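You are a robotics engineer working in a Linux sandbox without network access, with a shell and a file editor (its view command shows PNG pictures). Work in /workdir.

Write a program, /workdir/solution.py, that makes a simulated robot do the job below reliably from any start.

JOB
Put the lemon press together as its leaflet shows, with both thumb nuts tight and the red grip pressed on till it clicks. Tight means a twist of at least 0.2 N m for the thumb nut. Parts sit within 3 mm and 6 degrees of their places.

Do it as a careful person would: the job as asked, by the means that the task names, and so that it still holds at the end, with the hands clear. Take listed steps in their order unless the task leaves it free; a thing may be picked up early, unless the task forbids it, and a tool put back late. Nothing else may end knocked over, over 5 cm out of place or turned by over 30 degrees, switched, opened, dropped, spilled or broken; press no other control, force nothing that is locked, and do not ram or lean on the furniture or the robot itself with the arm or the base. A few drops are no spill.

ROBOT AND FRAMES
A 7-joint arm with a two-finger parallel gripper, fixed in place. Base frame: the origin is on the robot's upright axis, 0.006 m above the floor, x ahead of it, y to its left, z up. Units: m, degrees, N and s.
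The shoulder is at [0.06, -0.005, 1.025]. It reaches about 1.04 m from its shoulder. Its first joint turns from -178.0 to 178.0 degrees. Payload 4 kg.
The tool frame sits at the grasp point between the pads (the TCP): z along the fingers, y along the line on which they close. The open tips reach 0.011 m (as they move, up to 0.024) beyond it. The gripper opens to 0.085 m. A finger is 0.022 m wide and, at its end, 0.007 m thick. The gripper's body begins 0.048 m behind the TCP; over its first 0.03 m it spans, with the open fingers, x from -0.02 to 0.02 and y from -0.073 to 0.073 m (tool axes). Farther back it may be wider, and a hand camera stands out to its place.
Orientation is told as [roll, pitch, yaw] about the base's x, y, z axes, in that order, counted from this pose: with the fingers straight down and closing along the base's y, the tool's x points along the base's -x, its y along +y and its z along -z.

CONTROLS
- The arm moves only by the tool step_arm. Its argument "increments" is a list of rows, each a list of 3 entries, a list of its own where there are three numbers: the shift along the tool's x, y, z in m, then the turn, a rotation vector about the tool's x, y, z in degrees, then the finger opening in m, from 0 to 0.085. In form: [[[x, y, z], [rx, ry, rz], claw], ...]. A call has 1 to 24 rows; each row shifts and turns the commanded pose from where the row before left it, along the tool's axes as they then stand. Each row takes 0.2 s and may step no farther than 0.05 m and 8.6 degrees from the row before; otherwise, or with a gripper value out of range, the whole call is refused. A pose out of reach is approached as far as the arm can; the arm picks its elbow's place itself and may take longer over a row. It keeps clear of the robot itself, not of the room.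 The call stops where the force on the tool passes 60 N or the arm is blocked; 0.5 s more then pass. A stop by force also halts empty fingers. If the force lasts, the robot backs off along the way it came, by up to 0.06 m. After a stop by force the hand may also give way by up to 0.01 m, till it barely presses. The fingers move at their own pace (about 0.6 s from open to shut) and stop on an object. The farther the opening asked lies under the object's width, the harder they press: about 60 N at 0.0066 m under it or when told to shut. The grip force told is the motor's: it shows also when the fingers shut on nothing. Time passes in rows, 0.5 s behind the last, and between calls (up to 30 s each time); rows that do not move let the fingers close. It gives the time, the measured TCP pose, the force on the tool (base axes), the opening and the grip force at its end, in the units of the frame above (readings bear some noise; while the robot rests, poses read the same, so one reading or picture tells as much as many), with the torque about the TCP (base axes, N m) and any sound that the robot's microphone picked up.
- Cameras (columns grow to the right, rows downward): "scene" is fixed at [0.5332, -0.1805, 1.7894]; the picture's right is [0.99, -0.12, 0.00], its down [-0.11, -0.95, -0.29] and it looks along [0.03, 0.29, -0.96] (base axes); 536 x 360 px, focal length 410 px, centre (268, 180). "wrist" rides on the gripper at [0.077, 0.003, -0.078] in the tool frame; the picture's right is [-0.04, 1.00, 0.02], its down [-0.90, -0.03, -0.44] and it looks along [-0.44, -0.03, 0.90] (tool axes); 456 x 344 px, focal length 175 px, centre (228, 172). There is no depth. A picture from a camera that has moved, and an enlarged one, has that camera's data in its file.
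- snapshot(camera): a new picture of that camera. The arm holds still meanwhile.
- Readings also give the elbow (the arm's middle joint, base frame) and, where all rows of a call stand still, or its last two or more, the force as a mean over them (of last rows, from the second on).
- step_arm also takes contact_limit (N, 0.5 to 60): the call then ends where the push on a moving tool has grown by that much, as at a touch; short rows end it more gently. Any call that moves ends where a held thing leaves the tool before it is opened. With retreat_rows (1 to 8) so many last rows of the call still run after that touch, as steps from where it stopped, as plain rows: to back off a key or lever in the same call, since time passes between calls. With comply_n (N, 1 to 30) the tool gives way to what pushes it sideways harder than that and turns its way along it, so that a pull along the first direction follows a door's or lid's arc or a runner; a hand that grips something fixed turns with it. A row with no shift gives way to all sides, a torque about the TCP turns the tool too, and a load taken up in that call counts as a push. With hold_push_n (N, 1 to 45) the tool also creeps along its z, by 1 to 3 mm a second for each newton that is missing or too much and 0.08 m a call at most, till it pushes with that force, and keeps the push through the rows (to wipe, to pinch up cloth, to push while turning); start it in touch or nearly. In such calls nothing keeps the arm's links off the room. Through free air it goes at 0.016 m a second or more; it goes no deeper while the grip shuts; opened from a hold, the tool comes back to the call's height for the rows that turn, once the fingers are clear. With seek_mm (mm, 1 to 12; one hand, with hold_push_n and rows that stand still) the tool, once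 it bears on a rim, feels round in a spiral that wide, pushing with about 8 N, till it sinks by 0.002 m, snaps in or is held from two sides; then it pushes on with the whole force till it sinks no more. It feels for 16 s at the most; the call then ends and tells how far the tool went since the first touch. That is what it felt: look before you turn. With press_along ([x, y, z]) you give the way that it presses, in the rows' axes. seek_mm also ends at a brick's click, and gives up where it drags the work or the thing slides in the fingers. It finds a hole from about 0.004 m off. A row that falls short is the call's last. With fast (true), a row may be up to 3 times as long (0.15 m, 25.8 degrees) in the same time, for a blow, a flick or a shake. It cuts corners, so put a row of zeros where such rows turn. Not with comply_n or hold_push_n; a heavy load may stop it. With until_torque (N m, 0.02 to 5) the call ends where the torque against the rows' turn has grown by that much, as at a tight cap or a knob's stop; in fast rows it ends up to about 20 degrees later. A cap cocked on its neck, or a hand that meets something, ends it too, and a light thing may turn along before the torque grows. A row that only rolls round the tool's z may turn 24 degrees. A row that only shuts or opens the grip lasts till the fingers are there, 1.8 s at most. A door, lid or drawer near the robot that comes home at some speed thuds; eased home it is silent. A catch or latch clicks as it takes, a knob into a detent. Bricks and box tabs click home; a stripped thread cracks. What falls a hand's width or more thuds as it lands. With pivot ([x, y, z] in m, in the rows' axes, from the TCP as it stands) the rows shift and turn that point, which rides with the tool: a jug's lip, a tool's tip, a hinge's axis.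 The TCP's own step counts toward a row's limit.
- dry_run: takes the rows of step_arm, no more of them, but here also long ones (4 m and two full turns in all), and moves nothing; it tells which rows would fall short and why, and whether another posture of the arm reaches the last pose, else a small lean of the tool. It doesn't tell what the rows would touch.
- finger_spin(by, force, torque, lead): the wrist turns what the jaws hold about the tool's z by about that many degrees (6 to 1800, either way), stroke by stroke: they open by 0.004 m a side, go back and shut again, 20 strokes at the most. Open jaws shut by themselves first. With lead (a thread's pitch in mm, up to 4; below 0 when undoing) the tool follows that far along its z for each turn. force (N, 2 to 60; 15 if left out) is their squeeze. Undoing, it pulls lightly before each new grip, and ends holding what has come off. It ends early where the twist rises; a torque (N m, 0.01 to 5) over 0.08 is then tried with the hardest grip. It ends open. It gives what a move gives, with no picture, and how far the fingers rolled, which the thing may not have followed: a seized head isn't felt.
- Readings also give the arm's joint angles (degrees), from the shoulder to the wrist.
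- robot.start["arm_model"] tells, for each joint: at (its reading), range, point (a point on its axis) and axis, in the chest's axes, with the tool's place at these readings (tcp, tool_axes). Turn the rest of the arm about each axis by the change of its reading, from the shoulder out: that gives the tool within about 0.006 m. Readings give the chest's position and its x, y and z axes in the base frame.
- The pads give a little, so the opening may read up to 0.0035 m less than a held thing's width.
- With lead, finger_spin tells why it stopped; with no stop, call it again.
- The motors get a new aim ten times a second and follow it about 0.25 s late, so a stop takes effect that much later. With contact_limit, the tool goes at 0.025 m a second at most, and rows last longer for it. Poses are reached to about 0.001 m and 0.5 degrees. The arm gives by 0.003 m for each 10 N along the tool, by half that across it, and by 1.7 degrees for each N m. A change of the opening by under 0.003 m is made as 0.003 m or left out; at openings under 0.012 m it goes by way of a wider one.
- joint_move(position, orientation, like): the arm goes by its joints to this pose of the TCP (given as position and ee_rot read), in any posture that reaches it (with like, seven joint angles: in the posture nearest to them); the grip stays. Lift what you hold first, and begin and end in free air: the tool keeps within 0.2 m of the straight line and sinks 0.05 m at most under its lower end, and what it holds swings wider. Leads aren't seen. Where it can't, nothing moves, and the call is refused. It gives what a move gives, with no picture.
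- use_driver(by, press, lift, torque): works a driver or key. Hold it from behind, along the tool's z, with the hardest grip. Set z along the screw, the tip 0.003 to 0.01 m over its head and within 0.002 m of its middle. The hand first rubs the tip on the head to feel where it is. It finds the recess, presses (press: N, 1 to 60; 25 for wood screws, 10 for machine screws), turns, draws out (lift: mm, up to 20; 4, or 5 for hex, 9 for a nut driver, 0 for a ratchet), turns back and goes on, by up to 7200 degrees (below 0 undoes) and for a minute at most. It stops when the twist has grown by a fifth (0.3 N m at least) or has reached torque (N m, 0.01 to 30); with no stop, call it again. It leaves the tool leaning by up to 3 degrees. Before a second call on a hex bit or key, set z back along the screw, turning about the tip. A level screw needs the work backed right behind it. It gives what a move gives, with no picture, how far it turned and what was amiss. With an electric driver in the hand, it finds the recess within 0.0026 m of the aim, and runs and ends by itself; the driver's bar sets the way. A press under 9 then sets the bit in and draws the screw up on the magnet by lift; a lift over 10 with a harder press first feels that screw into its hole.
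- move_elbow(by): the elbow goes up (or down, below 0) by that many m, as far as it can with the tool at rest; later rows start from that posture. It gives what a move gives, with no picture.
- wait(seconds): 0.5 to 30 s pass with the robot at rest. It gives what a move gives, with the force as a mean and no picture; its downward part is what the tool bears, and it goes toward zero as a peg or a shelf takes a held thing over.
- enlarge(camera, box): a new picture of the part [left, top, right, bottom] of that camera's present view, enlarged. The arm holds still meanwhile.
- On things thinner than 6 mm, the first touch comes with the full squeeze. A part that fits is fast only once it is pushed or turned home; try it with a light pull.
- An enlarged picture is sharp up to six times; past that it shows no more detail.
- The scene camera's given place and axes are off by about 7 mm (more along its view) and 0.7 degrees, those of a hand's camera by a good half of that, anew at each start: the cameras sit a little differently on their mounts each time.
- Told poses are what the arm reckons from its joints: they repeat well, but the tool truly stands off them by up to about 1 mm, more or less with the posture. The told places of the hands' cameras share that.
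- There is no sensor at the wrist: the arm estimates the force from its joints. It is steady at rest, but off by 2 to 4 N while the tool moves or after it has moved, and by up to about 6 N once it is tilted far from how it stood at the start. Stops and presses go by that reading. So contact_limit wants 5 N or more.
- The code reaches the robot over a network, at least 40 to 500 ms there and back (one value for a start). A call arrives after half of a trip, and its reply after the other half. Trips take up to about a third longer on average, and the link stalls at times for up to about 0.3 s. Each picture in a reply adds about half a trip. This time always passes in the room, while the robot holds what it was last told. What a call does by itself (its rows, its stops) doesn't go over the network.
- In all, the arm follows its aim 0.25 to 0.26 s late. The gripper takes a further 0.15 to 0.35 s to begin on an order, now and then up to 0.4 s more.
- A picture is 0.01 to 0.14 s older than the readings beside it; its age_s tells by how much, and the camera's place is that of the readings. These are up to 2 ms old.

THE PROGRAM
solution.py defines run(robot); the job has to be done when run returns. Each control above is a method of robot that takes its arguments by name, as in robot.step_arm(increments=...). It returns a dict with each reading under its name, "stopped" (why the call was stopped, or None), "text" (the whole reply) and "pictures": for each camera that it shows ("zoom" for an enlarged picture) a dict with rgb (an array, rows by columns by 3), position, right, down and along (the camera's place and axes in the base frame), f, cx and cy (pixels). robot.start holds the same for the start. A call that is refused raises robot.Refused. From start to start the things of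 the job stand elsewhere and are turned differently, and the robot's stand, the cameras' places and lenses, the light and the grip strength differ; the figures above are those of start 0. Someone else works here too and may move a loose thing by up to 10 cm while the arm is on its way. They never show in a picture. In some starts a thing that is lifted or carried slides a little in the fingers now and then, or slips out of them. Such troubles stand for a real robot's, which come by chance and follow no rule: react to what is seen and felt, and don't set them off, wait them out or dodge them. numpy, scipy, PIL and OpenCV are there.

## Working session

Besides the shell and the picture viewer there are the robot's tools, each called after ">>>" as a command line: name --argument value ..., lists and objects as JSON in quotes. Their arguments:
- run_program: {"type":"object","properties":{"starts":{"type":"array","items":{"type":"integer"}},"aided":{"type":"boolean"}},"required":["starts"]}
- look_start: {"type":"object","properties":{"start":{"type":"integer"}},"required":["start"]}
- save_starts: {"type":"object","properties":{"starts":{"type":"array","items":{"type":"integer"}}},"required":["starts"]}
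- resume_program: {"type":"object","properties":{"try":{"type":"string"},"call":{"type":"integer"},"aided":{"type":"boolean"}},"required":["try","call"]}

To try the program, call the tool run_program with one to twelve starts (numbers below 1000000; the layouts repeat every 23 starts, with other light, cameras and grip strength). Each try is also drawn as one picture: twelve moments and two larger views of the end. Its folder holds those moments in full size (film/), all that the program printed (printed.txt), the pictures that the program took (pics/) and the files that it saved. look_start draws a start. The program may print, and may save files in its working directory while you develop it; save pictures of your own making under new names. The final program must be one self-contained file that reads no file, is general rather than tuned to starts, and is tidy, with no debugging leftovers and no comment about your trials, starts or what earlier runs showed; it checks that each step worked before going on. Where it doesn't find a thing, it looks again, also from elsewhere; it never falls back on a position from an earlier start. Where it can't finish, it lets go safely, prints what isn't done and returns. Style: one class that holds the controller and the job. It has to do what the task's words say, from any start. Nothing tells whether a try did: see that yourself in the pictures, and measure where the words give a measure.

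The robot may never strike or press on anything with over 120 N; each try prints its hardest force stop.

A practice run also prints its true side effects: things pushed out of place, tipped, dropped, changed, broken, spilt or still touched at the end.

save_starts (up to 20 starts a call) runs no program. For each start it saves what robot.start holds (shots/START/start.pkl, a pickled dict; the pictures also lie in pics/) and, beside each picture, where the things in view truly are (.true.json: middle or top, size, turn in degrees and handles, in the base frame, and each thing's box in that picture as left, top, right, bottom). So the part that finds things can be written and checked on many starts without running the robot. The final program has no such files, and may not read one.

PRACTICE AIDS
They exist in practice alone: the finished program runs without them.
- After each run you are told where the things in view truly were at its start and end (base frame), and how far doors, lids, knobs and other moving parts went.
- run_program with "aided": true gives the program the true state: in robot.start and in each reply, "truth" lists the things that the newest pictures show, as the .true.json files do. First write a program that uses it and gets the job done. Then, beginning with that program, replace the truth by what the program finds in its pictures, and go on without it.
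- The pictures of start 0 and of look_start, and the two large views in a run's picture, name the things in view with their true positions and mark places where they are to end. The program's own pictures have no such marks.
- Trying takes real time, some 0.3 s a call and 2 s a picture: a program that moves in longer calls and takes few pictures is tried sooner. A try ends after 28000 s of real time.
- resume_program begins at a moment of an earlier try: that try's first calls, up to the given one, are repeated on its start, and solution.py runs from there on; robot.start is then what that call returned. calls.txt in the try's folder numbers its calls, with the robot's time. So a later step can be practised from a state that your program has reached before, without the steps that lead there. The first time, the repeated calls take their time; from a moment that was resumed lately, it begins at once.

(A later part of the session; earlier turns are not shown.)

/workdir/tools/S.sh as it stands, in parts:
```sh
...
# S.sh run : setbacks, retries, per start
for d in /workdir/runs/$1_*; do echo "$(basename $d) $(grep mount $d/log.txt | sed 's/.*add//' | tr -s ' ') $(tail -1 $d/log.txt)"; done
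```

```bash
cd /workdir && cat src/24_search.py dev_log.py tools/common.py
```

```text
# ------------------------------------------------------------------ search

WAYS = 8    # directions that edges are sorted into


def level_edges(view, slack):
    """Per pixel, how strong an edge lies near it in each level direction, and
    how much that pixel counts, both in percent."""
    xx, xy, yy = view.contrast.transpose(2, 0, 1)
    power = np.hypot(xx - yy, 2 * xy)
    angle = 0.5 * np.arctan2(2 * xy, xx - yy)
    pixels = np.dstack(np.meshgrid(*map(np.arange, power.shape[::-1])))
    normal = np.dstack([np.cos(angle), np.sin(angle)])
    plane = np.dstack([normal, -(normal * (pixels - view.centre)).sum(2) / view.f])
    plane = plane @ view.axes
    off = (np.arctan2(plane[..., 1:2], plane[..., :1])
           - np.arange(WAYS) * np.pi / WAYS).astype(np.float32)
    ridge = power / (cv2.dilate(power, np.ones((5, 5), np.uint8)) + 1e-6)
    strength = power / (power + 25) * np.minimum(1, 1.6 * ridge)
    size = 2 * int(slack * view.f / 0.4 + 0.5) + 1
    edges = cv2.dilate(strength[..., None] * np.cos(off) ** 8,
                       cv2.getStructuringElement(cv2.MORPH_ELLIPSE, (size, size)))
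    edges = cv2.GaussianBlur(edges, (0, 0), 0.3 * size)
    edges -= 0.5 * np.roll(edges, WAYS // 2, 2)
    coarse = pixels[4::8, 4::8]
    rays = ray_of(view, coarse.reshape(-1, 2))
    counts = in_sight(view, view.eye + 0.4 * rays) * np.maximum(-rays[:, 2], 0) ** 3
    counts = cv2.resize(counts.reshape(coarse.shape[:2]).astype(np.float32),
                        power.shape[::-1])[..., None]
    return np.round(100 * np.dstack([edges * counts, counts])).astype(np.int8)


def edge_space(views, centre, half, cell):
    """A square of the table, seen from above in level slices.

    An edge that truly lies at a slice's height shows there in all the views.
    """
    corner, size = centre[:2] - half, int(2 * half / cell)
    maps = [level_edges(view, 0.6 * cell) for view in views]

    @functools.lru_cache(None)
    def layer(index):
        total = np.zeros((size, size, WAYS + 1), np.int16)
        for view, edges in zip(views, maps):
            lens = np.c_[view.f * np.eye(3, 2), np.r_[view.centre, 1]]
            origin = np.r_[corner, 2 * cell * index] - view.eye
            total += cv2.warpPerspective(
                edges, lens @ view.axes @ np.c_[cell * np.eye(3, 2), origin],
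                (size, size), flags=cv2.INTER_NEAREST | cv2.WARP_INVERSE_MAP)
        share = total[..., :WAYS] * (np.float32(100) / (total[..., WAYS:] + 40))
        return share.transpose(2, 0, 1).astype(np.int8, order="C")

    return SimpleNamespace(views=views, corner=corner, size=size, cell=cell,
                           layer=layer)


def match_everywhere(space, thing):
    """How well the thing's top view fits at each place of the space."""
    points, along, weight = edges_seen(thing.solid, to_local(thing, 3 * UP))
    points, along = to_world(thing, points), along @ thing.pose[:3, :3].T
    weight = weight * (along[:, :2] ** 2).sum(1) ** 2
    chosen = np.searchsorted(np.cumsum(weight) / weight.sum(),
                             (np.arange(64) + 0.5) / 64)
    ways = np.round(np.arctan2(along[:, 0], -along[:, 1]) / np.pi * WAYS) % WAYS
    cells = np.c_[np.round(points / space.cell / [1, 1, 2]), ways].astype(int)
    pad, size = abs(cells[:, :2]).max(), space.size
    total = np.zeros((size + 2 * pad,) * 2, np.int16)
    for x, y, level, way in cells[chosen]:
        total[pad - y:, pad - x:][:size, :size] += space.layer(level)[way]
    return total[pad:-pad, pad:-pad] / np.float32(6400)


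def resting(thing, floor):
    sunk = floor - skin_of(thing)[:, 2].min()
    return altered(thing, pose=shifted(thing.pose, UP * sunk))


def proposals(space, name, scale, floors, tilts):
    """The likeliest places and attitudes of a kind of thing, the best first."""
    model = make_thing(name, frame(), scale)
    attitudes = []
    for floor, tilt in itertools.product(floors, tilts):
        yaws = (range(0, 180, 3) if KINDS[name].period == 180
                else range(0, 360, 10) if tilt % 180 else [0])
        attitudes += [resting(swung(model, turn("z", yaw) @ turn("y", tilt)), floor)
                      for yaw in yaws]
    best = np.zeros((space.size,) * 2, np.float32)
    which = np.zeros(best.shape, int)
    for index, thing in enumerate(attitudes):
        score = match_everywhere(space, thing)
        which[score > best] = index
        best = np.maximum(best, score)
    for _ in range(60):
        _, score, _, spot = cv2.minMaxLoc(best)
        thing = attitudes[which[spot[::-1]]]
        place = np.r_[space.corner + np.array(spot) * space.cell, 0]
        yield altered(thing, pose=shifted(thing.pose, place), score=score)
        cv2.circle(best, spot, int(0.012 / space.cell), 0, -1)


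def off_colour(thing, views):
    """How far the thing's colour in the views lies outside that of its kind."""
    points = skin_of(thing)
    normals = thing.solid.skin[:, 3:] @ thing.pose[:3, :3].T
    tones = [np.zeros((1, 3))]
    for view in views:
        seen = (unit(view.eye - points) * normals).sum(1) > 0.4
        seen[seen] = in_sight(view, points[seen], [thing])
        if seen.any():
            pixels = project(view, points[seen])[0]
            tones.append(sample(view.rgb, pixels[None])[0] / view.white)
    tone = np.median(np.vstack(tones), axis=0)
    hue, saturation, value = colorsys.rgb_to_hsv(*tone)
    usual, spread, palest, deepest, lightest = COLOURS[KINDS[thing.name].colour]
    return (max(abs(wrap(360 * hue - usual)) - spread, 0) / 100
            + max(palest - saturation, saturation - deepest, value - lightest, 0))


def overlap(a, b):
    """Whether two finds take up the same room."""
    def mostly_within(inner, outer):
        skin = skin_of(outer).astype(np.float32)
        hull = cv2.convexHull(skin[:, :2].copy())
        inside = [cv2.pointPolygonTest(hull, (x, y), False) > 0
                  and skin[:, 2].min() - 0.01 < z < skin[:, 2].max() + 0.01
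                  for x, y, z in skin_of(inner)[::5]]
        return np.mean(inside) > 0.35

    return (np.linalg.norm(middle_of(a) - middle_of(b)) < 0.2
            and (mostly_within(a, b) or mostly_within(b, a)))


def best_fit(guesses, views, freedom, reach=4 * MM, others=()):
    return max((fit(guess, views, freedom, reach, others) for guess in guesses),
               key=lambda found: found.support)


def yawed(thing):
    """Guesses that cover the ways in which a lobed thing may be turned."""
    return [altered(thing, pose=thing.pose @ frame(axes=turn("z", yaw)))
            for yaw in ((0, -20, 20) if KINDS[thing.name].period == 60 else (0,))]


def rocked(thing):
    """Guesses that cover the ways in which a rounded thing may stand."""
    tilts = KINDS[thing.name].tilts[1:]
    upright = swung(thing, spin(swing(thing.pose[:3, 2], UP)))
    return [thing] + [upright] * len(tilts) + [
        swung(upright, turn("z", yaw) @ turn("y", tilt))
        for tilt in tilts for yaw in range(0, 360, 45)]


def measure(thing, views, others=()):
    """A thing fitted to the views: upright, unless it plainly leans."""
    pivot = middle_of(thing) - thing.pose[:3, 3]
    leaning = best_fit(yawed(thing), views, leeway(3, 4, 10, 10, pivot=pivot),
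                       5 * MM, others)
    if lean(leaning.pose) > 20:
        return leaning
    upright = fit(swung(leaning, spin(swing(leaning.pose[:3, 2], UP))), views,
                  leeway(3, 3, 0, 5 * bool(KINDS[thing.name].period)),
                  4 * MM, others)
    plain = (lean(leaning.pose) > KINDS[thing.name].least_lean
             and leaning.support > upright.support + 0.04)
    return leaning if plain else upright


def find_base(space, scale, floors):
    """The base that fits the views best, with its size."""
    guesses = itertools.islice(proposals(space, "base", scale, floors, [0]), 5)
    base = best_fit([altered(guess, rough=0.5 * MM) for guess in guesses],
                    space.views, leeway(4, 6, 0, 4, 0.03), 8 * MM)
    return fit(make_thing("base", base.pose, base.scale), space.views,
               leeway(2, 2, 0, 2, 0.02))


def candidates(space, name, scale, floors, tilts, known, count=6):
    """Proposals that are not among the known things, each fitted and judged."""
    fresh = (thing for thing in proposals(space, name, scale, floors, tilts)
             if not any(overlap(thing, other) for other in known))
    found = []
    for guess in itertools.islice(fresh, count):
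        thing = measure(altered(guess, rough=0.6 * MM), space.views)
        sunk = min(floors) - skin_of(thing)[:, 2].min()
        thing.merit = ((thing.support + 2 * thing.weakest) / 3
                       * min(1, thing.evidence / 25)
                       - off_colour(thing, space.views)
                       - 20 * max(sunk - 4 * MM, -sunk - PEG, 0))
        found.append(altered(thing, rough=guess.rough))
    return found


def spots_amid(space, things, table):
    """Places of the table amid the things: x, y and how strong the strongest
    edge near each is, be it of a board, a peg or a part."""
    levels = np.round((table + np.linspace(0, PEG, 4)) / space.cell / 2)
    edges = np.max([space.layer(int(level)) for level in levels], (0, 1))
    size = int(0.05 / space.cell)
    edges = cv2.dilate(edges.astype(np.float32) / 100,
                       cv2.getStructuringElement(cv2.MORPH_ELLIPSE, (size, size)))
    cells = [(thing.pose[:2, 3] - space.corner) / space.cell for thing in things]
    amid = cv2.fillConvexPoly(np.zeros(edges.shape, np.uint8),
                              cv2.convexHull(np.int32(cells)), 1)
    rows, columns = 5 * np.array(np.nonzero(amid[::5, ::5]))
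    return np.c_[space.corner + np.c_[columns, rows] * space.cell,
                 edges[rows, columns]]




import pickle, time, sys, traceback
np.set_printoptions(suppress=True,linewidth=200,precision=2)
LOG=[]; TRUTH={}; LF=open('log.txt','w'); T0=time.time(); CUR=[None]
def log(*a):
    print(*[round(float(x),3) if isinstance(x,(float,np.floating)) else x for x in a],file=LF,flush=True)
def vs_truth(b):
    ts=TRUTH.get(b.name.replace('base','lemon press base'))
    if not (ts and b.solid is KINDS[b.name].solid): return ''
    c=middle_of(b); t=min(ts,key=lambda t:np.linalg.norm(c-t['centre'])); return f"vs truth {((c-t['centre'])/MM).round(1)} tilt {t['tilt']}"
def spy_fit(name):
    inner=globals()[name]
    def outer(a,*args,**k):
        f=sys._getframe(1); top='self' in f.f_locals; f=f.f_back if f.f_code.co_name[0]=='<' else f
        if top and name=='best_fit': a=list(a)
        b=inner(a,*args,**k)
        if top:
            if name=='best_fit': a=a[len(a)>3]
            R=CUR[0].tool[:3,:3] if f.f_code.co_name=='sight_held' else np.eye(3)
            log(f"  {f.f_code.co_name}.{name} {a.name if a.solid is KINDS[a.name].solid else 'rod'} p{len(LOG)-1} d={((b.pose-a.pose)[:3,3]@R/MM).round(1)} r={np.degrees(rotvec(b.pose[:3,:3]@a.pose[:3,:3].T)@R).round(1)} lean {lean(b.pose):.0f} sup {b.support:.2f} weak {b.weakest:.2f} ev {b.evidence:.0f}",vs_truth(b))
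        return b
    globals()[name]=outer
for _n in ('fit','best_fit','measure'): spy_fit(_n)
_mbp=mount_by_pads
def mount_by_pads(p,m):
    n=_mbp(p,m); log('  mount',(m/MM).round(1),'pads add',((n-m)/MM).round(1)); return n
class Spy:
    def __init__(s,robot):
        s.robot=robot; s.start=robot.start; s.Refused=robot.Refused; s.n=0; s.note(robot.start)
    def note(s,r):
        if r.get('truth'):
            d={}
            for t in r['truth']: d.setdefault(t['name'],[]).append(t)
            for n,ts in d.items():
                old=TRUTH.get(n,[])
                if len(ts)==1 and len(old)==2:
                    ts=ts+[max(old,key=lambda o:np.linalg.norm(np.subtract(o['centre'],ts[0]['centre'])))]
                TRUTH[n]=ts
    def __getattr__(s,name):
        def call(**k):
            s.n+=1; r=getattr(s.robot,name)(**k); s.note(r)
            if 'position' in r:
                f=sys._getframe(1); st=[]; j=CUR[0]; aim=j.aim
                while f and f.f_code.co_name!='run': st.append(f.f_code.co_name); f=f.f_back
                ex={a:b for a,b in r.items() if (a in ('stopped','heard') or 'reach' in a) and b}
                e=inv(aim)@frame(r['position'],Rotation.from_euler('xyz',r['ee_rot'],degrees=True).as_matrix()@DOWN)
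                log(f"#{s.n} t{r['time']:.0f} {'<'.join([x for x in st if x not in ('follow','move','outer')][:2])} n{len(k.get('increments',[]))} {(np.array(r['position'])/MM).round(1)} e{(aim[:3,:3]@e[:3,3]/MM).round(1)} {np.degrees(np.linalg.norm(rotvec(e[:3,:3]))):.1f} F{np.round(r['contact_force']).astype(int)} o{r['opening']/MM:.1f} g{r['grasp_force']:.0f}",*(['T',r['torque'][2],'w',r['joint angles'][6]] if 'roll' in st else [np.round(r['joint angles']).astype(int)] if st[1] in ('travel','unwind','raise_elbow') or name=='joint_move' else []),ex or '')
            return r
        return call
def wrap_method(name,before=None,after=None):
    inner=getattr(LemonPressJob,name)
    def outer(self,*a,**k):
        if before: before(self,*a)
        try: r=inner(self,*a,**k)
        except Exception as e:
            if name=='advance': log('!!!!!',a[0].name,repr(e))
            raise
        if after: after(self,r,*a)
        return r
    setattr(LemonPressJob,name,outer)
S_=lambda ts:[(t.name,t.pose.copy(),t.scale) for t in ts if t]
def _after_picture(self,p,*a):
    f=sys._getframe(2)
    while f.f_code.co_name in ('view','<listcomp>','outer'): f=f.f_back
    q=dict(p,rgb=cv2.imencode('.png',np.ascontiguousarray(p['rgb'],np.uint8))[1],tag=f'{getattr(self,"tag","")} {f.f_code.co_name}'.strip(),n=self.robot.n,mount=self.mount.copy(),truth=dict(TRUTH),held=S_(self.in_hand()),press=S_(self.press()),loose=S_(self.loose)); del q['load']; LOG.append(q)
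STATES={}
def _before_advance(self,st):
    if getattr(self,'st',None) is not st: self.st=st; self.tag=st.name.split()[-1]; log('=====',st.name,'cpu',int(time.process_time()))
    STATES[self.robot.n]=dict(aim=self.aim,claw=self.claw,mount=self.mount,table=self.table,spots=self.spots.copy(),lens=dict(self.lens,rgb=None),press=S_(self.press()),loose=S_(self.loose),held=S_([self.held]),aside=self.held and self.held.aside,strayed=S_([self.strayed]),leaflet=self.leaflet and (self.leaflet.pose,self.leaflet.solid.skin),step=STEPS.index(st))
wrap_method('picture',after=_after_picture)
wrap_method('advance',before=_before_advance)
wrap_method('choose',after=lambda s,w,*a: log('  plan',w.part.name,'cost',w.cost,'pitch',w.pitch,'open',w.opening,'aside',w.aside,'lean',lean(w.pose),'r',apart(w.pose,frame(SHOULDER))))
wrap_method('take_stock',after=lambda s,r,*a: [log('  stock',t.name,(middle_of(t)/MM).round(),'lean %.0f merit %.2f'%(lean(t.pose),getattr(t,'merit',-1)),vs_truth(t)) for t in s.loose]+[log('  MISSING',n) for n in KINDS if s.missing(n)])
wrap_method('insert',before=lambda s,st,seat,drop: log('  insert drop',drop),after=lambda s,r,st,*a: log('  foot',(s.foot()-s.base.pose[2,3])/s.base.scale/MM,'of',st.foot/MM))
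wrap_method('sight_nut',after=lambda s,r,nut: log('  nutz %.1f'%((nut.pose[2,3]-s.base.pose[2,3]-.178*s.base.scale)/MM)))
def main(j): j.work()
def resume(j):
    ss=[(pickle.load(open(f'/workdir/runs/{r}/states.pkl','rb'))[n],n) for r,n in RESUME]
    s,j.robot.n=min(ss,key=lambda s:np.abs(s[0]['aim']-j.tool).sum()); T=lambda k:[make_thing(*t) for t in s[k]]
    j.robot.n+=2
    j.aim,j.claw,j.table,j.spots=s['aim'],s['claw'],s['table'],s['spots']; j.lens=dict(s['lens'],rgb=j.lens['rgb']); j.set_mount(s['mount'])
    if np.abs(j.aim-j.tool).max()>.005: j.aim=j.tool
    j.base,*j.seated=T('press'); j.loose=T('loose'); j.strayed=(T('strayed') or [None])[0]
    if s['held']: j.held=altered(T('held')[0],aside=s['aside'],tilts=(0,))
    if s['leaflet']: j.leaflet=SimpleNamespace(pose=s['leaflet'][0],solid=SimpleNamespace(skin=s['leaflet'][1]),scale=3)
    j.survey=lambda:None; inner=j.carry_out
    j.carry_out=lambda st: inner(st) if STEPS.index(st)>=s['step'] else None
    j.work()
def run(robot):
    spy=Spy(robot)
    resumed=robot.start.get('time',1)>0
    if resumed: spy.start=dict(robot.wait(seconds=.5),pictures=robot.snapshot(camera='wrist')['pictures'])
    j=CUR[0]=LemonPressJob(spy)
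    try: resume(j) if resumed and RESUME else main(j)
    except Exception: log(traceback.format_exc()); print(traceback.format_exc()[-500:])
    log('real',time.time()-T0,'cpu',time.process_time())
    pickle.dump(LOG,open('log.pkl','wb')); pickle.dump(STATES,open('states.pkl','wb'))
RESUME=None
import glob,pickle,sys,os
os.environ.setdefault('OPENBLAS_NUM_THREADS','1')
exec(compile(''.join(open(f).read() for f in sorted(glob.glob('/workdir/src/*.py'))),'ALL','exec'))
_mv=make_view
def make_view(p,m): return _mv({'load':[],**p},m)
np.set_printoptions(suppress=True,linewidth=170,precision=4)
def oldviews(run,mount):
    L=pickle.load(open(run+'/log.pkl','rb'))
    out=[]
    for v in L:
        v=dict(v,tool=frame(v['tp'],v['tR']),opening=.085); w=make_view(v,np.array(mount)*1e-3); w.tag=v['tag']; w.truth=v['truth']; out.append(w)
    return out
def draw(things,view,sc=1.0,others=(),gain=True,crop=None,size=300):
    im=view.rgb[:,:,::-1].astype(np.float32)
    if gain: im=255*np.clip(im/np.percentile(im,99.5),0,1)**.7
    im=im.astype(np.uint8); o=np.zeros(2)
    if crop is not None:
        u=project(view,to_world(crop,crop.solid.skin[:,:3]))[0]; u=np.clip(u,0,im.shape[1::-1]); h=max((u.max(0)-u.min(0)).max()*.65,12); o=(u.max(0)+u.min(0))/2-h; sc=size/2/h
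        im=cv2.warpAffine(im,np.array([[sc,0,(.5-o[0])*sc-.5],[0,sc,(.5-o[1])*sc-.5]]),(size,size),flags=cv2.INTER_CUBIC)
    else: im=cv2.resize(im,None,fx=sc,fy=sc,interpolation=cv2.INTER_CUBIC)
    for t in things:
        m=edge_matches(t,view,1*MM,others)
        if m is None: continue
        ok=(m.quality*np.exp(-.5*(m.offset/np.hypot(.6*m.size,t.rough)[:,None])**2)).max(1)
        for p,k in zip(m.pixels,ok):
            q=np.round((p+.5-o)*sc-.5).astype(int); cv2.rectangle(im,tuple(map(int,q)),tuple(map(int,q+(1 if im.shape[0]>400 else 0))),(0,255,0) if k>.35 else (255,0,255),-1)
    return im
def mosaic(ims,cols,out='/workdir/pics/m.png'):
    H=max(i.shape[0] for i in ims); W=max(i.shape[1] for i in ims)
    m=np.zeros(((len(ims)+cols-1)//cols*H,cols*W,3),np.uint8)
    for k,i in enumerate(ims): m[k//cols*H:k//cols*H+i.shape[0],k%cols*W:k%cols*W+i.shape[1]]=i
    cv2.imwrite(out,m)
def label(im,s):
    cv2.putText(im,s,(3,12),0,0.42,(0,0,0),3); cv2.putText(im,s,(3,12),0,0.42,(0,255,255),1); return im
def shapefit(build,par,free,groups,iters=5,rough=.2*MM,fd=None):
    """groups: list of (pose, views, scale); fits shape params `free` and each group's xyz+yaw"""
    par=dict(par); fd=leeway(4,4,0,3) if fd is None else fd
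    T=[SimpleNamespace(solid=build(SimpleNamespace(**par)),pose=g[0],scale=g[2],rough=rough) for g in groups]
    T=[fit(t,g[1],fd,4*MM) for t,g in zip(T,groups)]; p0=np.array([par[k] for k in free],float); nf=len(fd)
    for it in range(iters):
        sg=max(rough*1.2,1.2*MM*.55**it); obs=[]
        for gi,(t,g) in enumerate(zip(T,groups)):
            for v in g[1]:
                m=edge_matches(t,v,3*sg,())
                if m is None: continue
                w=m.quality*np.exp(-.5*(m.offset/sg)**2); k=w.argmax(1); i=np.arange(len(k)); ok=w[i,k]>.15
                obs.append((gi,v,(m.pixels+m.normal*(m.offset[i,k]/m.size)[:,None])[ok],m.pixels[ok],m.normal[ok],np.sqrt(w[i,k]*m.weight)[ok],m.size[ok]))
        def state(x):
            q=dict(par); q.update({k:par[k]+d for k,d in zip(free,x)}); S=build(SimpleNamespace(**q)); out=[]
            for gi,t in enumerate(T):
                c=x[len(free)+nf*gi:][:nf]@fd/4
                out.append(SimpleNamespace(solid=S,pose=frame(t.pose[:3,3]+c[:3],spin(c[3:6])@t.pose[:3,:3]),scale=t.scale,rough=rough))
            return q,out
        def res(x):
            q,TT=state(x); r=[(np.array([q[k] for k in free])-p0)*.15,x[len(free):]*.05]
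            for gi,v,u,u0,n,w,sz in obs:
                t=TT[gi]; P,A,W=edges_seen(t.solid,to_local(t,v.eye)); pp=project(v,to_world(t,P))[0]; a=unit(project(v,to_world(t,P+A*1e-4))[0]-pp)
                j=cKDTree(pp).query(u0,k=6)[1]; nn=a[j][...,::-1]*[1,-1]; d=((pp[j]-u0[:,None])*nn).sum(2); cs=(nn*n[:,None]).sum(2)
                b=(abs(d)+.1*np.linalg.norm(pp[j]-u0[:,None],axis=2)+20*(1-abs(cs))).argmin(1); i=np.arange(len(b))
                d=(d*np.sign(cs))[i,b]*sz/MM; d[abs(d)>.25]=0
                r.append(w*(d-((u-u0)*n).sum(1)*sz/MM))
            return np.concatenate(r)
        x=np.zeros(len(free)+nf*len(T)); r0=res(x)
        J=np.array([(res(x+.1*e)-r0)/.1 for e in np.eye(len(x))]).T
        x=-np.linalg.lstsq(J,r0,rcond=None)[0]; par,T=state(x)
    T=[fit(t,g[1],fd,1*MM) for t,g in zip(T,groups)]
    print({k:round(float(par[k]),2) for k in free},'rms %.2f'%np.sqrt(np.mean(r0**2)),[(t.pose[:3,3].round(4).tolist(),round(float(t.support),2)) for t in T])
    return par,T
SURVEYS=['/workdir/runs/007_start0','/workdir/runs/006_start24']+['/workdir/runs/007_start%d'%i for i in range(2,12)]
REL=[1,.965,.9856,.9715,.9912,.9658,1.0062,.9453,.9965,.9453,.9839,.9537]
def survey(i):
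    run=SURVEYS[i]; L=pickle.load(open(run+'/log.pkl','rb')); m,P=pickle.load(open(run+'/cal.pkl','rb'))
    V=[make_view(p,m) for p in L]
    for v,p in zip(V,L): v.tag=p['tag']
    return V,P,truethings(alltruth(L),.977*REL[i])
def truethings(truth,s):
    T=[]
    for n,ts in truth.items():
        n=n.replace('lemon press ','')
        if n in KINDS:
            for t in ts:
                h=KINDS[n].height*s; th=make_thing(n,frame([*t['centre'][:2],(t['centre'][2]-h/2+t['foot_top_z'][0]+t['foot_top_z'][1]-h)/3],turn('z',t['yaw'])),s); th.tilt=t['tilt']; th.t=t; T.append(th)
    return T
def alltruth(L):
    tr={}
    for p in L:
        for n,ts in p['truth'].items():
            if len(ts)>=len(tr.get(n,[])): tr[n]=ts
    return tr
def loadlog(run):
    if not os.path.exists(run): run=glob.glob('/workdir/runs/*'+run.replace('_','_start'))[0]
    return pickle.load(open(run+'/log.pkl','rb'))
def logpic(p): return dict(p,rgb=cv2.imdecode(p['rgb'],1)) if p['rgb'].ndim<3 else p
def logview(p,mount=None):
    v=make_view(logpic(p),p['mount'] if mount is None else mount); v.tag=p['tag']; v.truth=p['truth']
    for k in ('held','press','loose'): setattr(v,k,[make_thing(*t) for t in p.get(k,[])])
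    return v
```

```bash
cd /workdir && ls runs/024_start32 runs/024_start32/film | head -40; grep -n "stock\|=====\|plan\|!!!!!" runs/024_start32/log.txt | head -70
```

```text
runs/024_start32:
calls.txt
film
film.png
log.pkl
log.txt
pics
printed.txt
solution.py
states.pkl

runs/024_start32/film:
00_0s.png
01_31s.png
02_57s.png
03_98s.png
04_124s.png
05_158s.png
06_203s.png
07_253s.png
08_322s.png
09_378s.png
10_473s.png
11_570s.png
23:  stock ring bridge [409. 128. 749.] lean 0 merit 0.30 vs truth [-2.7 -1.  -5.7] tilt 0
24:  stock crossbar [399. 199. 756.] lean 0 merit 0.23 vs truth [-0.2  0.3 -0.2] tilt 0
25:  stock pip strainer [ 597. -625.  756.] lean 0 merit 0.46 vs truth [-3.   1.   1.1] tilt 0
26:  stock steel beaker [ 386. -414.  771.] lean 0 merit 0.43 vs truth [0.6 0.2 3.5] tilt 0
27:  stock palm grip [ 382. -564.  756.] lean 0 merit 0.42 vs truth [ 2.4  2.7 -1.8] tilt 0
28:  stock reamer cone [ 515. -574.  761.] lean 0 merit 0.34 vs truth [2.1 2.1 0.2] tilt 0
29:  stock guide bush [ 594. -383.  762.] lean 0 merit 0.26 vs truth [-2.5  0.3  8.8] tilt 0
30:  stock thumb nut [648. 144. 746.] lean 0 merit 0.24 vs truth [-1.7  0.2  5.8] tilt 0
31:  stock thumb nut [657.  75. 745.] lean 0 merit 0.23 vs truth [-1.3  1.2  5.4] tilt 0
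32:  stock short sleeve [535.  52. 771.] lean 0 merit 0.28 vs truth [-0.6  2.2  0.1] tilt 0
33:  stock short sleeve [497. -24. 761.] lean 0 merit 0.24 vs truth [-1.4 -1.9  0.9] tilt 0
34:  stock long sleeve [356.  59. 785.] lean 0 merit 0.22 vs truth [2.6 1.1 3.1] tilt 0
35:  stock long sleeve [716. -60. 752.] lean 96 merit 0.23 vs truth [ 244.9 -111.   -30. ] tilt 0
37:===== short sleeve cpu 29
38:  plan short sleeve cost 8.659 pitch -40 open 0.033 aside False lean 0.0 r 0.479
42:  plan short sleeve cost 8.346 pitch -40 open 0.033 aside False lean 0.0 r 0.478
81:===== short sleeve cpu 33
82:  plan short sleeve cost 8.407 pitch -40 open 0.033 aside False lean 0.0 r 0.437
86:  plan short sleeve cost 8.347 pitch -40 open 0.033 aside False lean 0.0 r 0.439
122:===== steel beaker cpu 35
123:  plan steel beaker cost 2.153 pitch 0 open 0.065 aside False lean 0.0 r 0.523
127:  plan steel beaker cost 1.845 pitch 0 open 0.065 aside False lean 0.0 r 0.521
163:===== ring bridge cpu 37
164:  plan ring bridge cost 6.407 pitch 0 open 0.085 aside False lean 0.0 r 0.374
168:  plan ring bridge cost 3.855 pitch 0 open 0.085 aside False lean 0.0 r 0.376
206:===== pip strainer cpu 39
207:  plan pip strainer cost 2.615 pitch 30 open 0.085 aside True lean 0.0 r 0.82
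211:  plan pip strainer cost 2.463 pitch 30 open 0.085 aside True lean 0.0 r 0.822
227:  plan pip strainer cost 2.114 pitch 0 open 0.085 aside False lean 0.777 r 0.454
231:  plan pip strainer cost 1.961 pitch 0 open 0.085 aside False lean 0.776 r 0.453
266:===== reamer cone cpu 42
267:  plan reamer cone cost 10.452 pitch 10 open 0.056 aside False lean 0.0 r 0.728
271:  plan reamer cone cost 10.399 pitch 10 open 0.056 aside False lean 0.0 r 0.728
303:===== domed plunger cpu 44
317:  stock crossbar [399. 199. 756.] lean 0 merit 0.23 vs truth [-0.2  0.3 -0.2] tilt 0
318:  stock palm grip [ 382. -564.  756.] lean 0 merit 0.42 vs truth [ 2.4  2.7 -1.8] tilt 0
319:  stock guide bush [ 594. -383.  762.] lean 0 merit 0.26 vs truth [-2.5  0.3  8.8] tilt 0
320:  stock thumb nut [648. 144. 746.] lean 0 merit 0.24 vs truth [-1.7  0.2  5.8] tilt 0
321:  stock thumb nut [657.  75. 745.] lean 0 merit 0.23 vs truth [-1.3  1.2  5.4] tilt 0
322:  stock long sleeve [356.  59. 785.] lean 0 merit 0.22 vs truth [2.6 1.1 3.1] tilt 0
323:  stock long sleeve [716. -60. 752.] lean 96 merit 0.23 vs truth [ 244.9 -111.   -30. ] tilt 0
324:  stock domed plunger [ 658. -522.  800.] lean 0 merit 0.23 vs truth [-2.9  0.7  1.2] tilt 0
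325:  plan domed plunger cost 2.215 pitch 20 open 0.027 aside False lean 0.0 r 0.791
329:  plan domed plunger cost 1.842 pitch 20 open 0.027 aside False lean 0.0 r 0.792
366:===== long sleeve cpu 49
367:  plan long sleeve cost 6.125 pitch 0 open 0.031 aside False lean 0.0 r 0.302
371:  plan long sleeve cost 6.024 pitch 0 open 0.031 aside False lean 0.0 r 0.3
407:===== long sleeve cpu 51
408:!!!!! long sleeve RuntimeError("the hand can't get at it")
410:!!!!! long sleeve RuntimeError("the hand can't get at it")
412:!!!!! long sleeve RuntimeError("the hand can't get at it")
414:!!!!! long sleeve RuntimeError("the hand can't get at it")
416:!!!!! long sleeve RuntimeError("the hand can't get at it")
418:!!!!! long sleeve RuntimeError("the hand can't get at it")
420:!!!!! long sleeve RuntimeError("the hand can't get at it")
422:!!!!! long sleeve RuntimeError("the hand can't get at it")
424:!!!!! long sleeve RuntimeError("the hand can't get at it")
426:!!!!! long sleeve RuntimeError("the hand can't get at it")
428:!!!!! long sleeve RuntimeError("the hand can't get at it")
430:!!!!! long sleeve RuntimeError("the hand can't get at it")
432:!!!!! long sleeve RuntimeError("the hand can't get at it")
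434:!!!!! long sleeve RuntimeError("the hand can't get at it")
436:!!!!! long sleeve RuntimeError("the hand can't get at it")
438:!!!!! long sleeve RuntimeError("the hand can't get at it")
440:!!!!! long sleeve RuntimeError("the hand can't get at it")
442:!!!!! long sleeve RuntimeError("the hand can't get at it")
```

```bash
cd /workdir && head -48 runs/024_start32/log.txt | cut -c1-220; for s in 29 33 34 46 47 49 50; do echo == $s; grep -m1 mount runs/024_start$s/log.txt; awk '/=====/{exit} /stock|MISSING/' runs/024_start$s/log.txt | sed 's/  stock //' | cut -c1-110; done
```

```text
#1 t2 rise<unwind n7 [ 509.7   60.4 1170.4] e[-0.1  0.5  0.4] 0.0 F[1 0 0] o85.1 g0 
#2 t10 unwind<survey n0 [ 534.7   63.9 1170.9] e[24.9  3.7  0.7] 171.7 F[0 1 0] o85.1 g0 [  7  24  -1  52   0 103   0] 
#3 t11 roll<unwind n1 [ 534.7   63.9 1170.7] e[ 0.  -0.  -0.2] 0.0 F[0 1 0] o85.1 g0 T -0.14 w 0.1 
#6 t14 travel<spot_base n8 [ 493.   244.7 1119.8] e[-0.  -0.4 -0.2] 0.2 F[ 1  1 -1] o85.1 g0 [ 21  12 -10  82   3  68  -2] 
#8 t16 travel<spot_base n7 [ 620.6  145.6 1120.1] e[0.3 0.5 0.1] 0.3 F[0 1 0] o85.1 g0 [11 13 -4 89  1 42  0] 
#10 t18 travel<spot_base n7 [ 559.9   -4.7 1119. ] e[-0.1  0.3 -1. ] 0.2 F[0 2 1] o85.1 g0 [ 1 12  2 82 -1 68  1] 
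#12 t21 travel<spot_base n7 [ 620.  -154.9 1119.5] e[-0.2  0.2 -0.5] 0.2 F[-1  0  1] o85.1 g0 [-9 12  8 90 -4 42  4] 
#14 t23 travel<spot_base n7 [ 492.3 -254.8 1120.4] e[-0.7  0.3  0.4] 0.2 F[0 0 1] o85.1 g0 [-19  13  15  81  -5  69   4] 
#18 t31 travel<sweep n20 [ 423.4 -418.2 1079.9] e[ 0.3 -0.1 -0.1] 0.2 F[-2 -1 -1] o85.1 g0 [-22  39  42  54  -7  93 -84] 
#22 t34 travel<sweep n7 [ 542.6 -268.6 1079.5] e[ 0.1  0.3 -0.5] 0.2 F[-1  0  1] o85.1 g0 [-11  36  33  53 -13  94 -81] 
#26 t37 travel<sweep n7 [ 602.7  -87.5 1080.7] e[-1.   0.5  0.7] 0.2 F[-2  0  0] o85.1 g0 [ 16  37  33  54  -1  92 -87] 
#30 t39 travel<sweep n7 [ 600.2  102.3 1080.6] e[ 0.9 -0.6  0.6] 0.4 F[-1  0 -1] o85.1 g0 [ 25  35  24  54  -8  93 -84] 
#34 t42 travel<sweep n7 [ 529.1  280.8 1080.6] e[-0.7 -0.1  0.6] 0.3 F[ 0 -1 -1] o85.1 g0 [ 50  35  22  55   5  92 -91] 
#38 t45 travel<sweep n7 [ 403.7  424.  1080.4] e[-0.1 -0.3  0.4] 0.1 F[-2  1  0] o85.1 g0 [ 60  34  12  54  -1  92 -88] 
#42 t51 travel<sweep n24 [ 473.4  357.7 1080.5] e[ 0.3 -0.4  0.5] 0.4 F[ 1  2 -1] o85.1 g0 [ 18  38 -31  54   0  92  89] 
#43 t52 travel<sweep n2 [ 473.2  358.  1080.4] e[ 0.1 -0.1  0.4] 0.3 F[ 1  2 -1] o85.1 g0 [ 18  38 -31  54   0  92  89] 
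#47 t55 travel<sweep n7 [ 572.5  195.3 1079.6] e[ 0.1  0.4 -0.4] 0.2 F[-1  1  1] o85.1 g0 [  8  36 -20  53   6  93  87] 
#51 t57 travel<sweep n7 [ 610.3    7.7 1079.6] e[ 0.4  0.1 -0.4] 0.4 F[-1  2  0] o85.1 g0 [-17  37 -19  53  -7  93  93] 
#55 t60 travel<sweep n7 [ 580.9 -181.  1079.5] e[-0.1  0.2 -0.5] 0.2 F[0 1 0] o85.1 g0 [-27  35 -10  52   0  94  90] 
#59 t63 travel<sweep n7 [ 488.9 -348.6 1080.1] e[-0.4  0.2  0.1] 0.2 F[-1  2  1] o85.1 g0 [-53  36  -9  52 -13  94  96] 
#63 t65 travel<sweep n7 [ 346.  -474.8 1080.3] e[0.2 0.  0.3] 0.2 F[-1  0  0] o85.1 g0 [-62  35   0  52  -6  94  94] 
  mount [ 0.3 -8.4  6.2  5.5 -0.1  1. ] pads add [ 6.9  0.9  0.8  0.3 -0.9  0.8]
  stock ring bridge [409. 128. 749.] lean 0 merit 0.30 vs truth [-2.7 -1.  -5.7] tilt 0
  stock crossbar [399. 199. 756.] lean 0 merit 0.23 vs truth [-0.2  0.3 -0.2] tilt 0
  stock pip strainer [ 597. -625.  756.] lean 0 merit 0.46 vs truth [-3.   1.   1.1] tilt 0
  stock steel beaker [ 386. -414.  771.] lean 0 merit 0.43 vs truth [0.6 0.2 3.5] tilt 0
  stock palm grip [ 382. -564.  756.] lean 0 merit 0.42 vs truth [ 2.4  2.7 -1.8] tilt 0
  stock reamer cone [ 515. -574.  761.] lean 0 merit 0.34 vs truth [2.1 2.1 0.2] tilt 0
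  stock guide bush [ 594. -383.  762.] lean 0 merit 0.26 vs truth [-2.5  0.3  8.8] tilt 0
  stock thumb nut [648. 144. 746.] lean 0 merit 0.24 vs truth [-1.7  0.2  5.8] tilt 0
  stock thumb nut [657.  75. 745.] lean 0 merit 0.23 vs truth [-1.3  1.2  5.4] tilt 0
  stock short sleeve [535.  52. 771.] lean 0 merit 0.28 vs truth [-0.6  2.2  0.1] tilt 0
  stock short sleeve [497. -24. 761.] lean 0 merit 0.24 vs truth [-1.4 -1.9  0.9] tilt 0
  stock long sleeve [356.  59. 785.] lean 0 merit 0.22 vs truth [2.6 1.1 3.1] tilt 0
  stock long sleeve [716. -60. 752.] lean 96 merit 0.23 vs truth [ 244.9 -111.   -30. ] tilt 0
  MISSING domed plunger
===== short sleeve cpu 29
  plan short sleeve cost 8.659 pitch -40 open 0.033 aside False lean 0.0 r 0.479
#69 t98 travel<inspect n19 [499.8  72.7 883.9] e[ 0.3 -0.2  0.7] 0.2 F[-2 -2  0] o33.6 g0 [ 21  48 -13  80  35  87  30] 
#71 t100 travel<inspect n4 [577.   52.5 883.1] e[ 0.2  0.2 -0.2] 0.2 F[-1 -1  0] o33.6 g0 [ 18  55 -11  63  38  92  40] 
  inspect.measure short sleeve p48 d=[-0.8 -3.4  0.2] r=[-0. -0. -0.] lean 0 sup 0.69 weak 0.57 ev 122 vs truth [-1.5 -1.2  0.3] tilt 0
  plan short sleeve cost 8.346 pitch -40 open 0.033 aside False lean 0.0 r 0.478
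#73 t103 travel<take n5 [537.   58.9 836.2] e[-0.3 -0.3  0.1] 0.1 F[-2  0 -1] o33.6 g0 [ 20  55 -11  75  37  84  32] 
  sight_loose.fit short sleeve p49 d=[0.3 0.1 0.2] r=[0. 0. 0.] lean 0 sup 0.70 weak 0.60 ev 59 vs truth [-1.2 -1.1  0.5] tilt 0
#75 t104 settle<take n1 [538.8  59.1 836.4] e[ 1.2 -0.3  0.1] 0.1 F[-2  0  0] o33.6 g0 
#76 t105 settle<take n1 [537.5  59.9 836.3] e[-0.1  0.6  0. ] 0.1 F[-2  0 -1] o33.6 g0 
#77 t107 descend<take n9 [537.   59.7 803.3] e[-0.6  0.4 -0.3] 0.1 F[-1  0  0] o33.6 g0 
  sight_loose.fit short sleeve p50 d=[-0.   0.4 -0.3] r=[0. 0. 0.] lean 0 sup 0.72 weak 0.59 ev 57 vs truth [-1.2 -0.7  0.2] tilt 0
== 29
  mount [-1.4  1.6 -1.   2.1  1.2  0.6] pads add [ 6.3  0.6  0.   0.3 -0.5  0.5]
ring bridge [361. 288. 770.] lean 0 merit 0.28 vs truth [1.6 0.8 7. ] tilt 0
crossbar [303. 368. 765.] lean 0 merit 0.27 vs truth [-1.3  1.3  1.4] tilt 0
pip strainer [ 746. -299.  765.] lean 0 merit 0.36 vs truth [-4.1 -2.1  2. ] tilt 0
steel beaker [ 663. -170.  779.] lean 0 merit 0.43 vs truth [-1.  -0.2  2.9] tilt 0
palm grip [ 796. -128.  771.] lean 0 merit 0.39 vs truth [-4.8 -1.5  5.4] tilt 0
reamer cone [750. -98. 775.] lean 0 merit 0.28 vs truth [-3.  -2.5  5.9] tilt 0
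guide bush [884.   2. 756.] lean 0 merit 0.23 vs truth [-5.4 -0.3  7.1] tilt 0
thumb nut [469. 412. 748.] lean 0 merit 0.25 vs truth [ -0.5   0.5 -11. ] tilt 0
thumb nut [559. 459. 747.] lean 0 merit 0.23 vs truth [ 0.6 -2.8 -0.4] tilt 0
short sleeve [400. 489. 777.] lean 0 merit 0.25 vs truth [-1.7 -0.5  8.4] tilt 0
short sleeve [461. 245. 785.] lean 0 merit 0.25 vs truth [-0.   1.2  4.4] tilt 0
long sleeve [416. 195. 793.] lean 0 merit 0.30 vs truth [ 1.  -2.   0.6] tilt 0
long sleeve [504. 292. 797.] lean 0 merit 0.20 vs truth [ 1.5 -2.   5.1] tilt 0
  MISSING domed plunger
== 33
  mount [1.1 7.3 8.7 4.  0.7 1.5] pads add [-1.2 -7.  -3.2 -0.8  0.6  0.1]
ring bridge [416. 143. 767.] lean 0 merit 0.35 vs truth [ 1.5  0.7 -3. ] tilt 0
crossbar [436. 219. 766.] lean 0 merit 0.28 vs truth [ 1.   1.4 -4.5] tilt 0
pip strainer [ 347. -638.  768.] lean 0 merit 0.45 vs truth [ 2.5 -3.9 -2.5] tilt 0
domed plunger [ 559. -512.  817.] lean 0 merit 0.28 vs truth [-0.1  1.4 -0.2] tilt 0
steel beaker [ 329. -524.  785.] lean 0 merit 0.48 vs truth [ 0.5 -0.2 -0.4] tilt 0
palm grip [ 478. -436.  774.] lean 0 merit 0.46 vs truth [-1.1  2.  -0.4] tilt 0
reamer cone [ 446. -584.  779.] lean 0 merit 0.32 vs truth [ 2.6 -2.3  0.6] tilt 0
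guide bush [592.  22. 768.] lean 0 merit 0.26 vs truth [-1.7  0.3 -0.3] tilt 0
thumb nut [608. 170. 767.] lean 0 merit 0.28 vs truth [-2.4  0.2  0.6] tilt 0
thumb nut [ 580. -438.  766.] lean 0 merit 0.26 vs truth [-1.2  1.3 -1.1] tilt 0
short sleeve [421.  47. 790.] lean 0 merit 0.33 vs truth [-0.4  0.2  2.8] tilt 0
short sleeve [456.  19. 790.] lean 0 merit 0.25 vs truth [-0.4  0.7  2.7] tilt 0
long sleeve [407.   1. 795.] lean 0 merit 0.24 vs truth [ 0.4  0.5 -3.2] tilt 0
long sleeve [505.  20. 798.] lean 0 merit 0.21 vs truth [-1.6  0.6 -0.4] tilt 0
== 34
  mount [ 2.3  2.3  6.8  2.2  2.3 -4.3] pads add [-1.  -0.1 -0.1 -0.1 -0.   1. ]
ring bridge [377. 138. 773.] lean 0 merit 0.60 vs truth [ 0.4 -0.8  0.5] tilt 0
crossbar [379. 208. 773.] lean 0 merit 0.49 vs truth [ 0.9 -0.1  0.4] tilt 0
pip strainer [ 425. -547.  774.] lean 0 merit 0.61 vs truth [-0.3 -0.4  1.5] tilt 0
domed plunger [ 604. -412.  817.] lean 0 merit 0.48 vs truth [ 0.4 -1.4 -0.2] tilt 0
steel beaker [ 425. -434.  784.] lean 0 merit 0.57 vs truth [ 0.6 -1.4 -0.6] tilt 0
palm grip [ 493. -434.  775.] lean 40 merit 0.68 vs truth [ 1.2 -1.2  0.5] tilt 0
reamer cone [ 517. -610.  771.] lean 0 merit 0.40 vs truth [ 3.1 -3.9 -8.1] tilt 0
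guide bush [ 718. -461.  758.] lean 0 merit 0.46 vs truth [ 0.7 -1.2 -1.3] tilt 0
thumb nut [644. 118. 757.] lean 0 merit 0.49 vs truth [ 0.3 -1.3 -0.2] tilt 0
thumb nut [629. 198. 757.] lean 0 merit 0.47 vs truth [ 0.  -0.3 -0.1] tilt 0
short sleeve [432.  18. 789.] lean 0 merit 0.52 vs truth [ 0.5 -0.5 -0.3] tilt 0
short sleeve [476.  50. 789.] lean 0 merit 0.52 vs truth [ 0.4 -0.1  0. ] tilt 0
long sleeve [427.  46. 799.] lean 0 merit 0.41 vs truth [ 0.4 -0.1  0.2] tilt 0
long sleeve [363.  16. 799.] lean 0 merit 0.35 vs truth [-0.1  0.1 -0. ] tilt 0
== 46
  mount [ 0.8 -2.7 -0.4 -0.4  0.9 -7.4] pads add [-0.4  1.5  0.7  0.6  0.1  0.2]
ring bridge [276. 369. 757.] lean 0 merit 0.56 vs truth [-0.6 -0.7  0.1] tilt 0
crossbar [252. 447. 756.] lean 0 merit 0.47 vs truth [-0.6 -1.  -2.3] tilt 0
pip strainer [ 764. -190.  757.] lean 0 merit 0.61 vs truth [-0.2 -0.5 -0. ] tilt 0
domed plunger [857.   8. 803.] lean 0 merit 0.37 vs truth [-0.2 -0.9  0.5] tilt 0
steel beaker [685. -72. 769.] lean 0 merit 0.48 vs truth [ 0.7 -0.8 -1. ] tilt 0
palm grip [ 841. -163.  760.] lean 0 merit 0.60 vs truth [-1.1 -0.1  0.7] tilt 0
reamer cone [764. -30. 765.] lean 0 merit 0.68 vs truth [-0.4  0.1  1.8] tilt 0
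guide bush [909.  90. 742.] lean 0 merit 0.44 vs truth [ 0.3 -0.6 -0.9] tilt 0
thumb nut [488. 425. 752.] lean 0 merit 0.45 vs truth [-0.6 -1.2 -1.3] tilt 0
thumb nut [485. 554. 741.] lean 0 merit 0.39 vs truth [-0.6 -1.  -0.7] tilt 0
short sleeve [498. 335. 763.] lean 0 merit 0.37 vs truth [-0.7 -0.4  0.4] tilt 0
short sleeve [205. 313. 763.] lean 0 merit 0.28 vs truth [-0.5 -0.8  0.3] tilt 0
long sleeve [397. 311. 786.] lean 0 merit 0.37 vs truth [ 0.1 -0.3  0.7] tilt 0
long sleeve [466. 361. 785.] lean 0 merit 0.30 vs truth [ 0.  -0.1  0.3] tilt 0
== 47
  mount [-3.3  0.4 -5.4  1.7  1.8 -5.1] pads add [ 4.3  1.   0.7  0.3 -0.4  1.9]
ring bridge [199. 389. 756.] lean 0 merit 0.29 vs truth [-1.6 -2.1 -5.2] tilt 0
crossbar [112. 449. 762.] lean 0 merit 0.25 vs truth [-0.4 -0.1  3.2] tilt 4
pip strainer [760.  11. 760.] lean 0 merit 0.39 vs truth [-1.2 -2.1 -1.3] tilt 0
domed plunger [785. 170. 793.] lean 0 merit 0.23 vs truth [-0.   1.3 -1.7] tilt 0
steel beaker [519.  18. 774.] lean 0 merit 0.37 vs truth [-0.6 -0.1  0.5] tilt 0
palm grip [ 714. -117.  763.] lean 50 merit 0.46 vs truth [-2.5  1.1 11. ] tilt 0
reamer cone [613.  67. 773.] lean 0 merit 0.29 vs truth [-0.2 -0.9  5.9] tilt 0
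guide bush [630. 201. 761.] lean 0 merit 0.25 vs truth [-0.9  0.5  1.6] tilt 0
thumb nut [283. 562. 757.] lean 0 merit 0.31 vs truth [ 1.6 -2.   0. ] tilt 0
short sleeve [214. 631. 772.] lean 0 merit 0.28 vs truth [-0.2 -1.7  6.1] tilt 0
short sleeve [284. 341. 778.] lean 0 merit 0.25 vs truth [ 1.5 -0.9  0.3] tilt 0
long sleeve [315. 356. 789.] lean 0 merit 0.26 vs truth [-0.9  0.7  0.8] tilt 0
thumb nut [519. 246. 751.] lean 92 merit 0.42 vs truth [ 104.3 -254.4    3.4] tilt 25
long sleeve [398. 448. 748.] lean 92 merit 0.21 vs truth [ 76.6  41.8 -39.8] tilt 0
== 49
  mount [-1.4 -5.  -0.8  3.2  1.6  0.3] pads add [ 4.8 -0.1 -0.2 -0.1 -0.4  1.6]
ring bridge [249. 363. 755.] lean 0 merit 0.36 vs truth [-2.4  0.9 -0.8] tilt 0
crossbar [189. 435. 755.] lean 0 merit 0.28 vs truth [-2.7 -0.4 -1.9] tilt 0
pip strainer [ 698. -156.  756.] lean 0 merit 0.48 vs truth [-1.3 -1.3 -0.3] tilt 0
steel beaker [636. -97. 769.] lean 0 merit 0.42 vs truth [-0.7  0.6  0.3] tilt 0
palm grip [653.   5. 766.] lean 42 merit 0.41 vs truth [-0.6 -0.   7.7] tilt 0
reamer cone [751. -19. 762.] lean 0 merit 0.30 vs truth [-0.6  2.7 -0.2] tilt 0
guide bush [812.  82. 757.] lean 0 merit 0.21 vs truth [-3.5 -0.3  2.8] tilt 0
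thumb nut [360. 459. 751.] lean 0 merit 0.30 vs truth [ 0.2 -1.1 -1.2] tilt 0
thumb nut [391. 400. 750.] lean 0 merit 0.28 vs truth [-2.4  0.6 -1.9] tilt 0
short sleeve [524. 400. 761.] lean 0 merit 0.31 vs truth [-2.   1.7 -0.5] tilt 0
short sleeve [430. 316. 761.] lean 0 merit 0.28 vs truth [-2.4  2.3 -1.4] tilt 0
long sleeve [359. 331. 778.] lean 0 merit 0.27 vs truth [-0.6 -1.  -5.4] tilt 0
long sleeve [338. 286. 783.] lean 0 merit 0.26 vs truth [ 0.4 -1.2 -0.2] tilt 0
  MISSING domed plunger
== 50
  mount [-6.1  6.   0.3 -1.2  2.6  4.1] pads add [ 2.7 -0.9 -0.5 -0.4 -0.9 -0.3]
ring bridge [190. 479. 758.] lean 0 merit 0.66 vs truth [ 0.4 -0.7  0.2] tilt 0
crossbar [165. 545. 758.] lean 0 merit 0.50 vs truth [ 0.1 -0.7 -0.6] tilt 0
pip strainer [ 676. -109.  759.] lean 0 merit 0.57 vs truth [ 0.1 -0.6 -0.1] tilt 0
domed plunger [799. 132. 806.] lean 0 merit 0.42 vs truth [ 0.  -0.5  0.8] tilt 0
steel beaker [581.  -7. 771.] lean 0 merit 0.55 vs truth [ 0.6 -0.4 -1.9] tilt 0
palm grip [708.  58. 761.] lean 0 merit 0.70 vs truth [ 0.1 -0.1 -1.3] tilt 0
reamer cone [782. -60. 761.] lean 0 merit 0.50 vs truth [-2.8  2.2  2.3] tilt 18
guide bush [373. 502. 755.] lean 0 merit 0.47 vs truth [ 0.5  0.1 -1.5] tilt 0
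thumb nut [759. 179. 754.] lean 0 merit 0.47 vs truth [ 0.2 -0.2 -0.7] tilt 0
thumb nut [326. 626. 755.] lean 0 merit 0.47 vs truth [ 0.2 -0.1 -0.2] tilt 0
short sleeve [382. 447. 775.] lean 0 merit 0.41 vs truth [ 0.2 -0.7 -0.5] tilt 0
short sleeve [356. 387. 764.] lean 0 merit 0.41 vs truth [-0.  -0.2  0.5] tilt 0
long sleeve [321. 403. 786.] lean 0 merit 0.36 vs truth [ 0.2  0.3 -0.9] tilt 0
long sleeve [289. 388. 786.] lean 0 merit 0.25 vs truth [ 0.6 -0.1 -1. ] tilt 0
```

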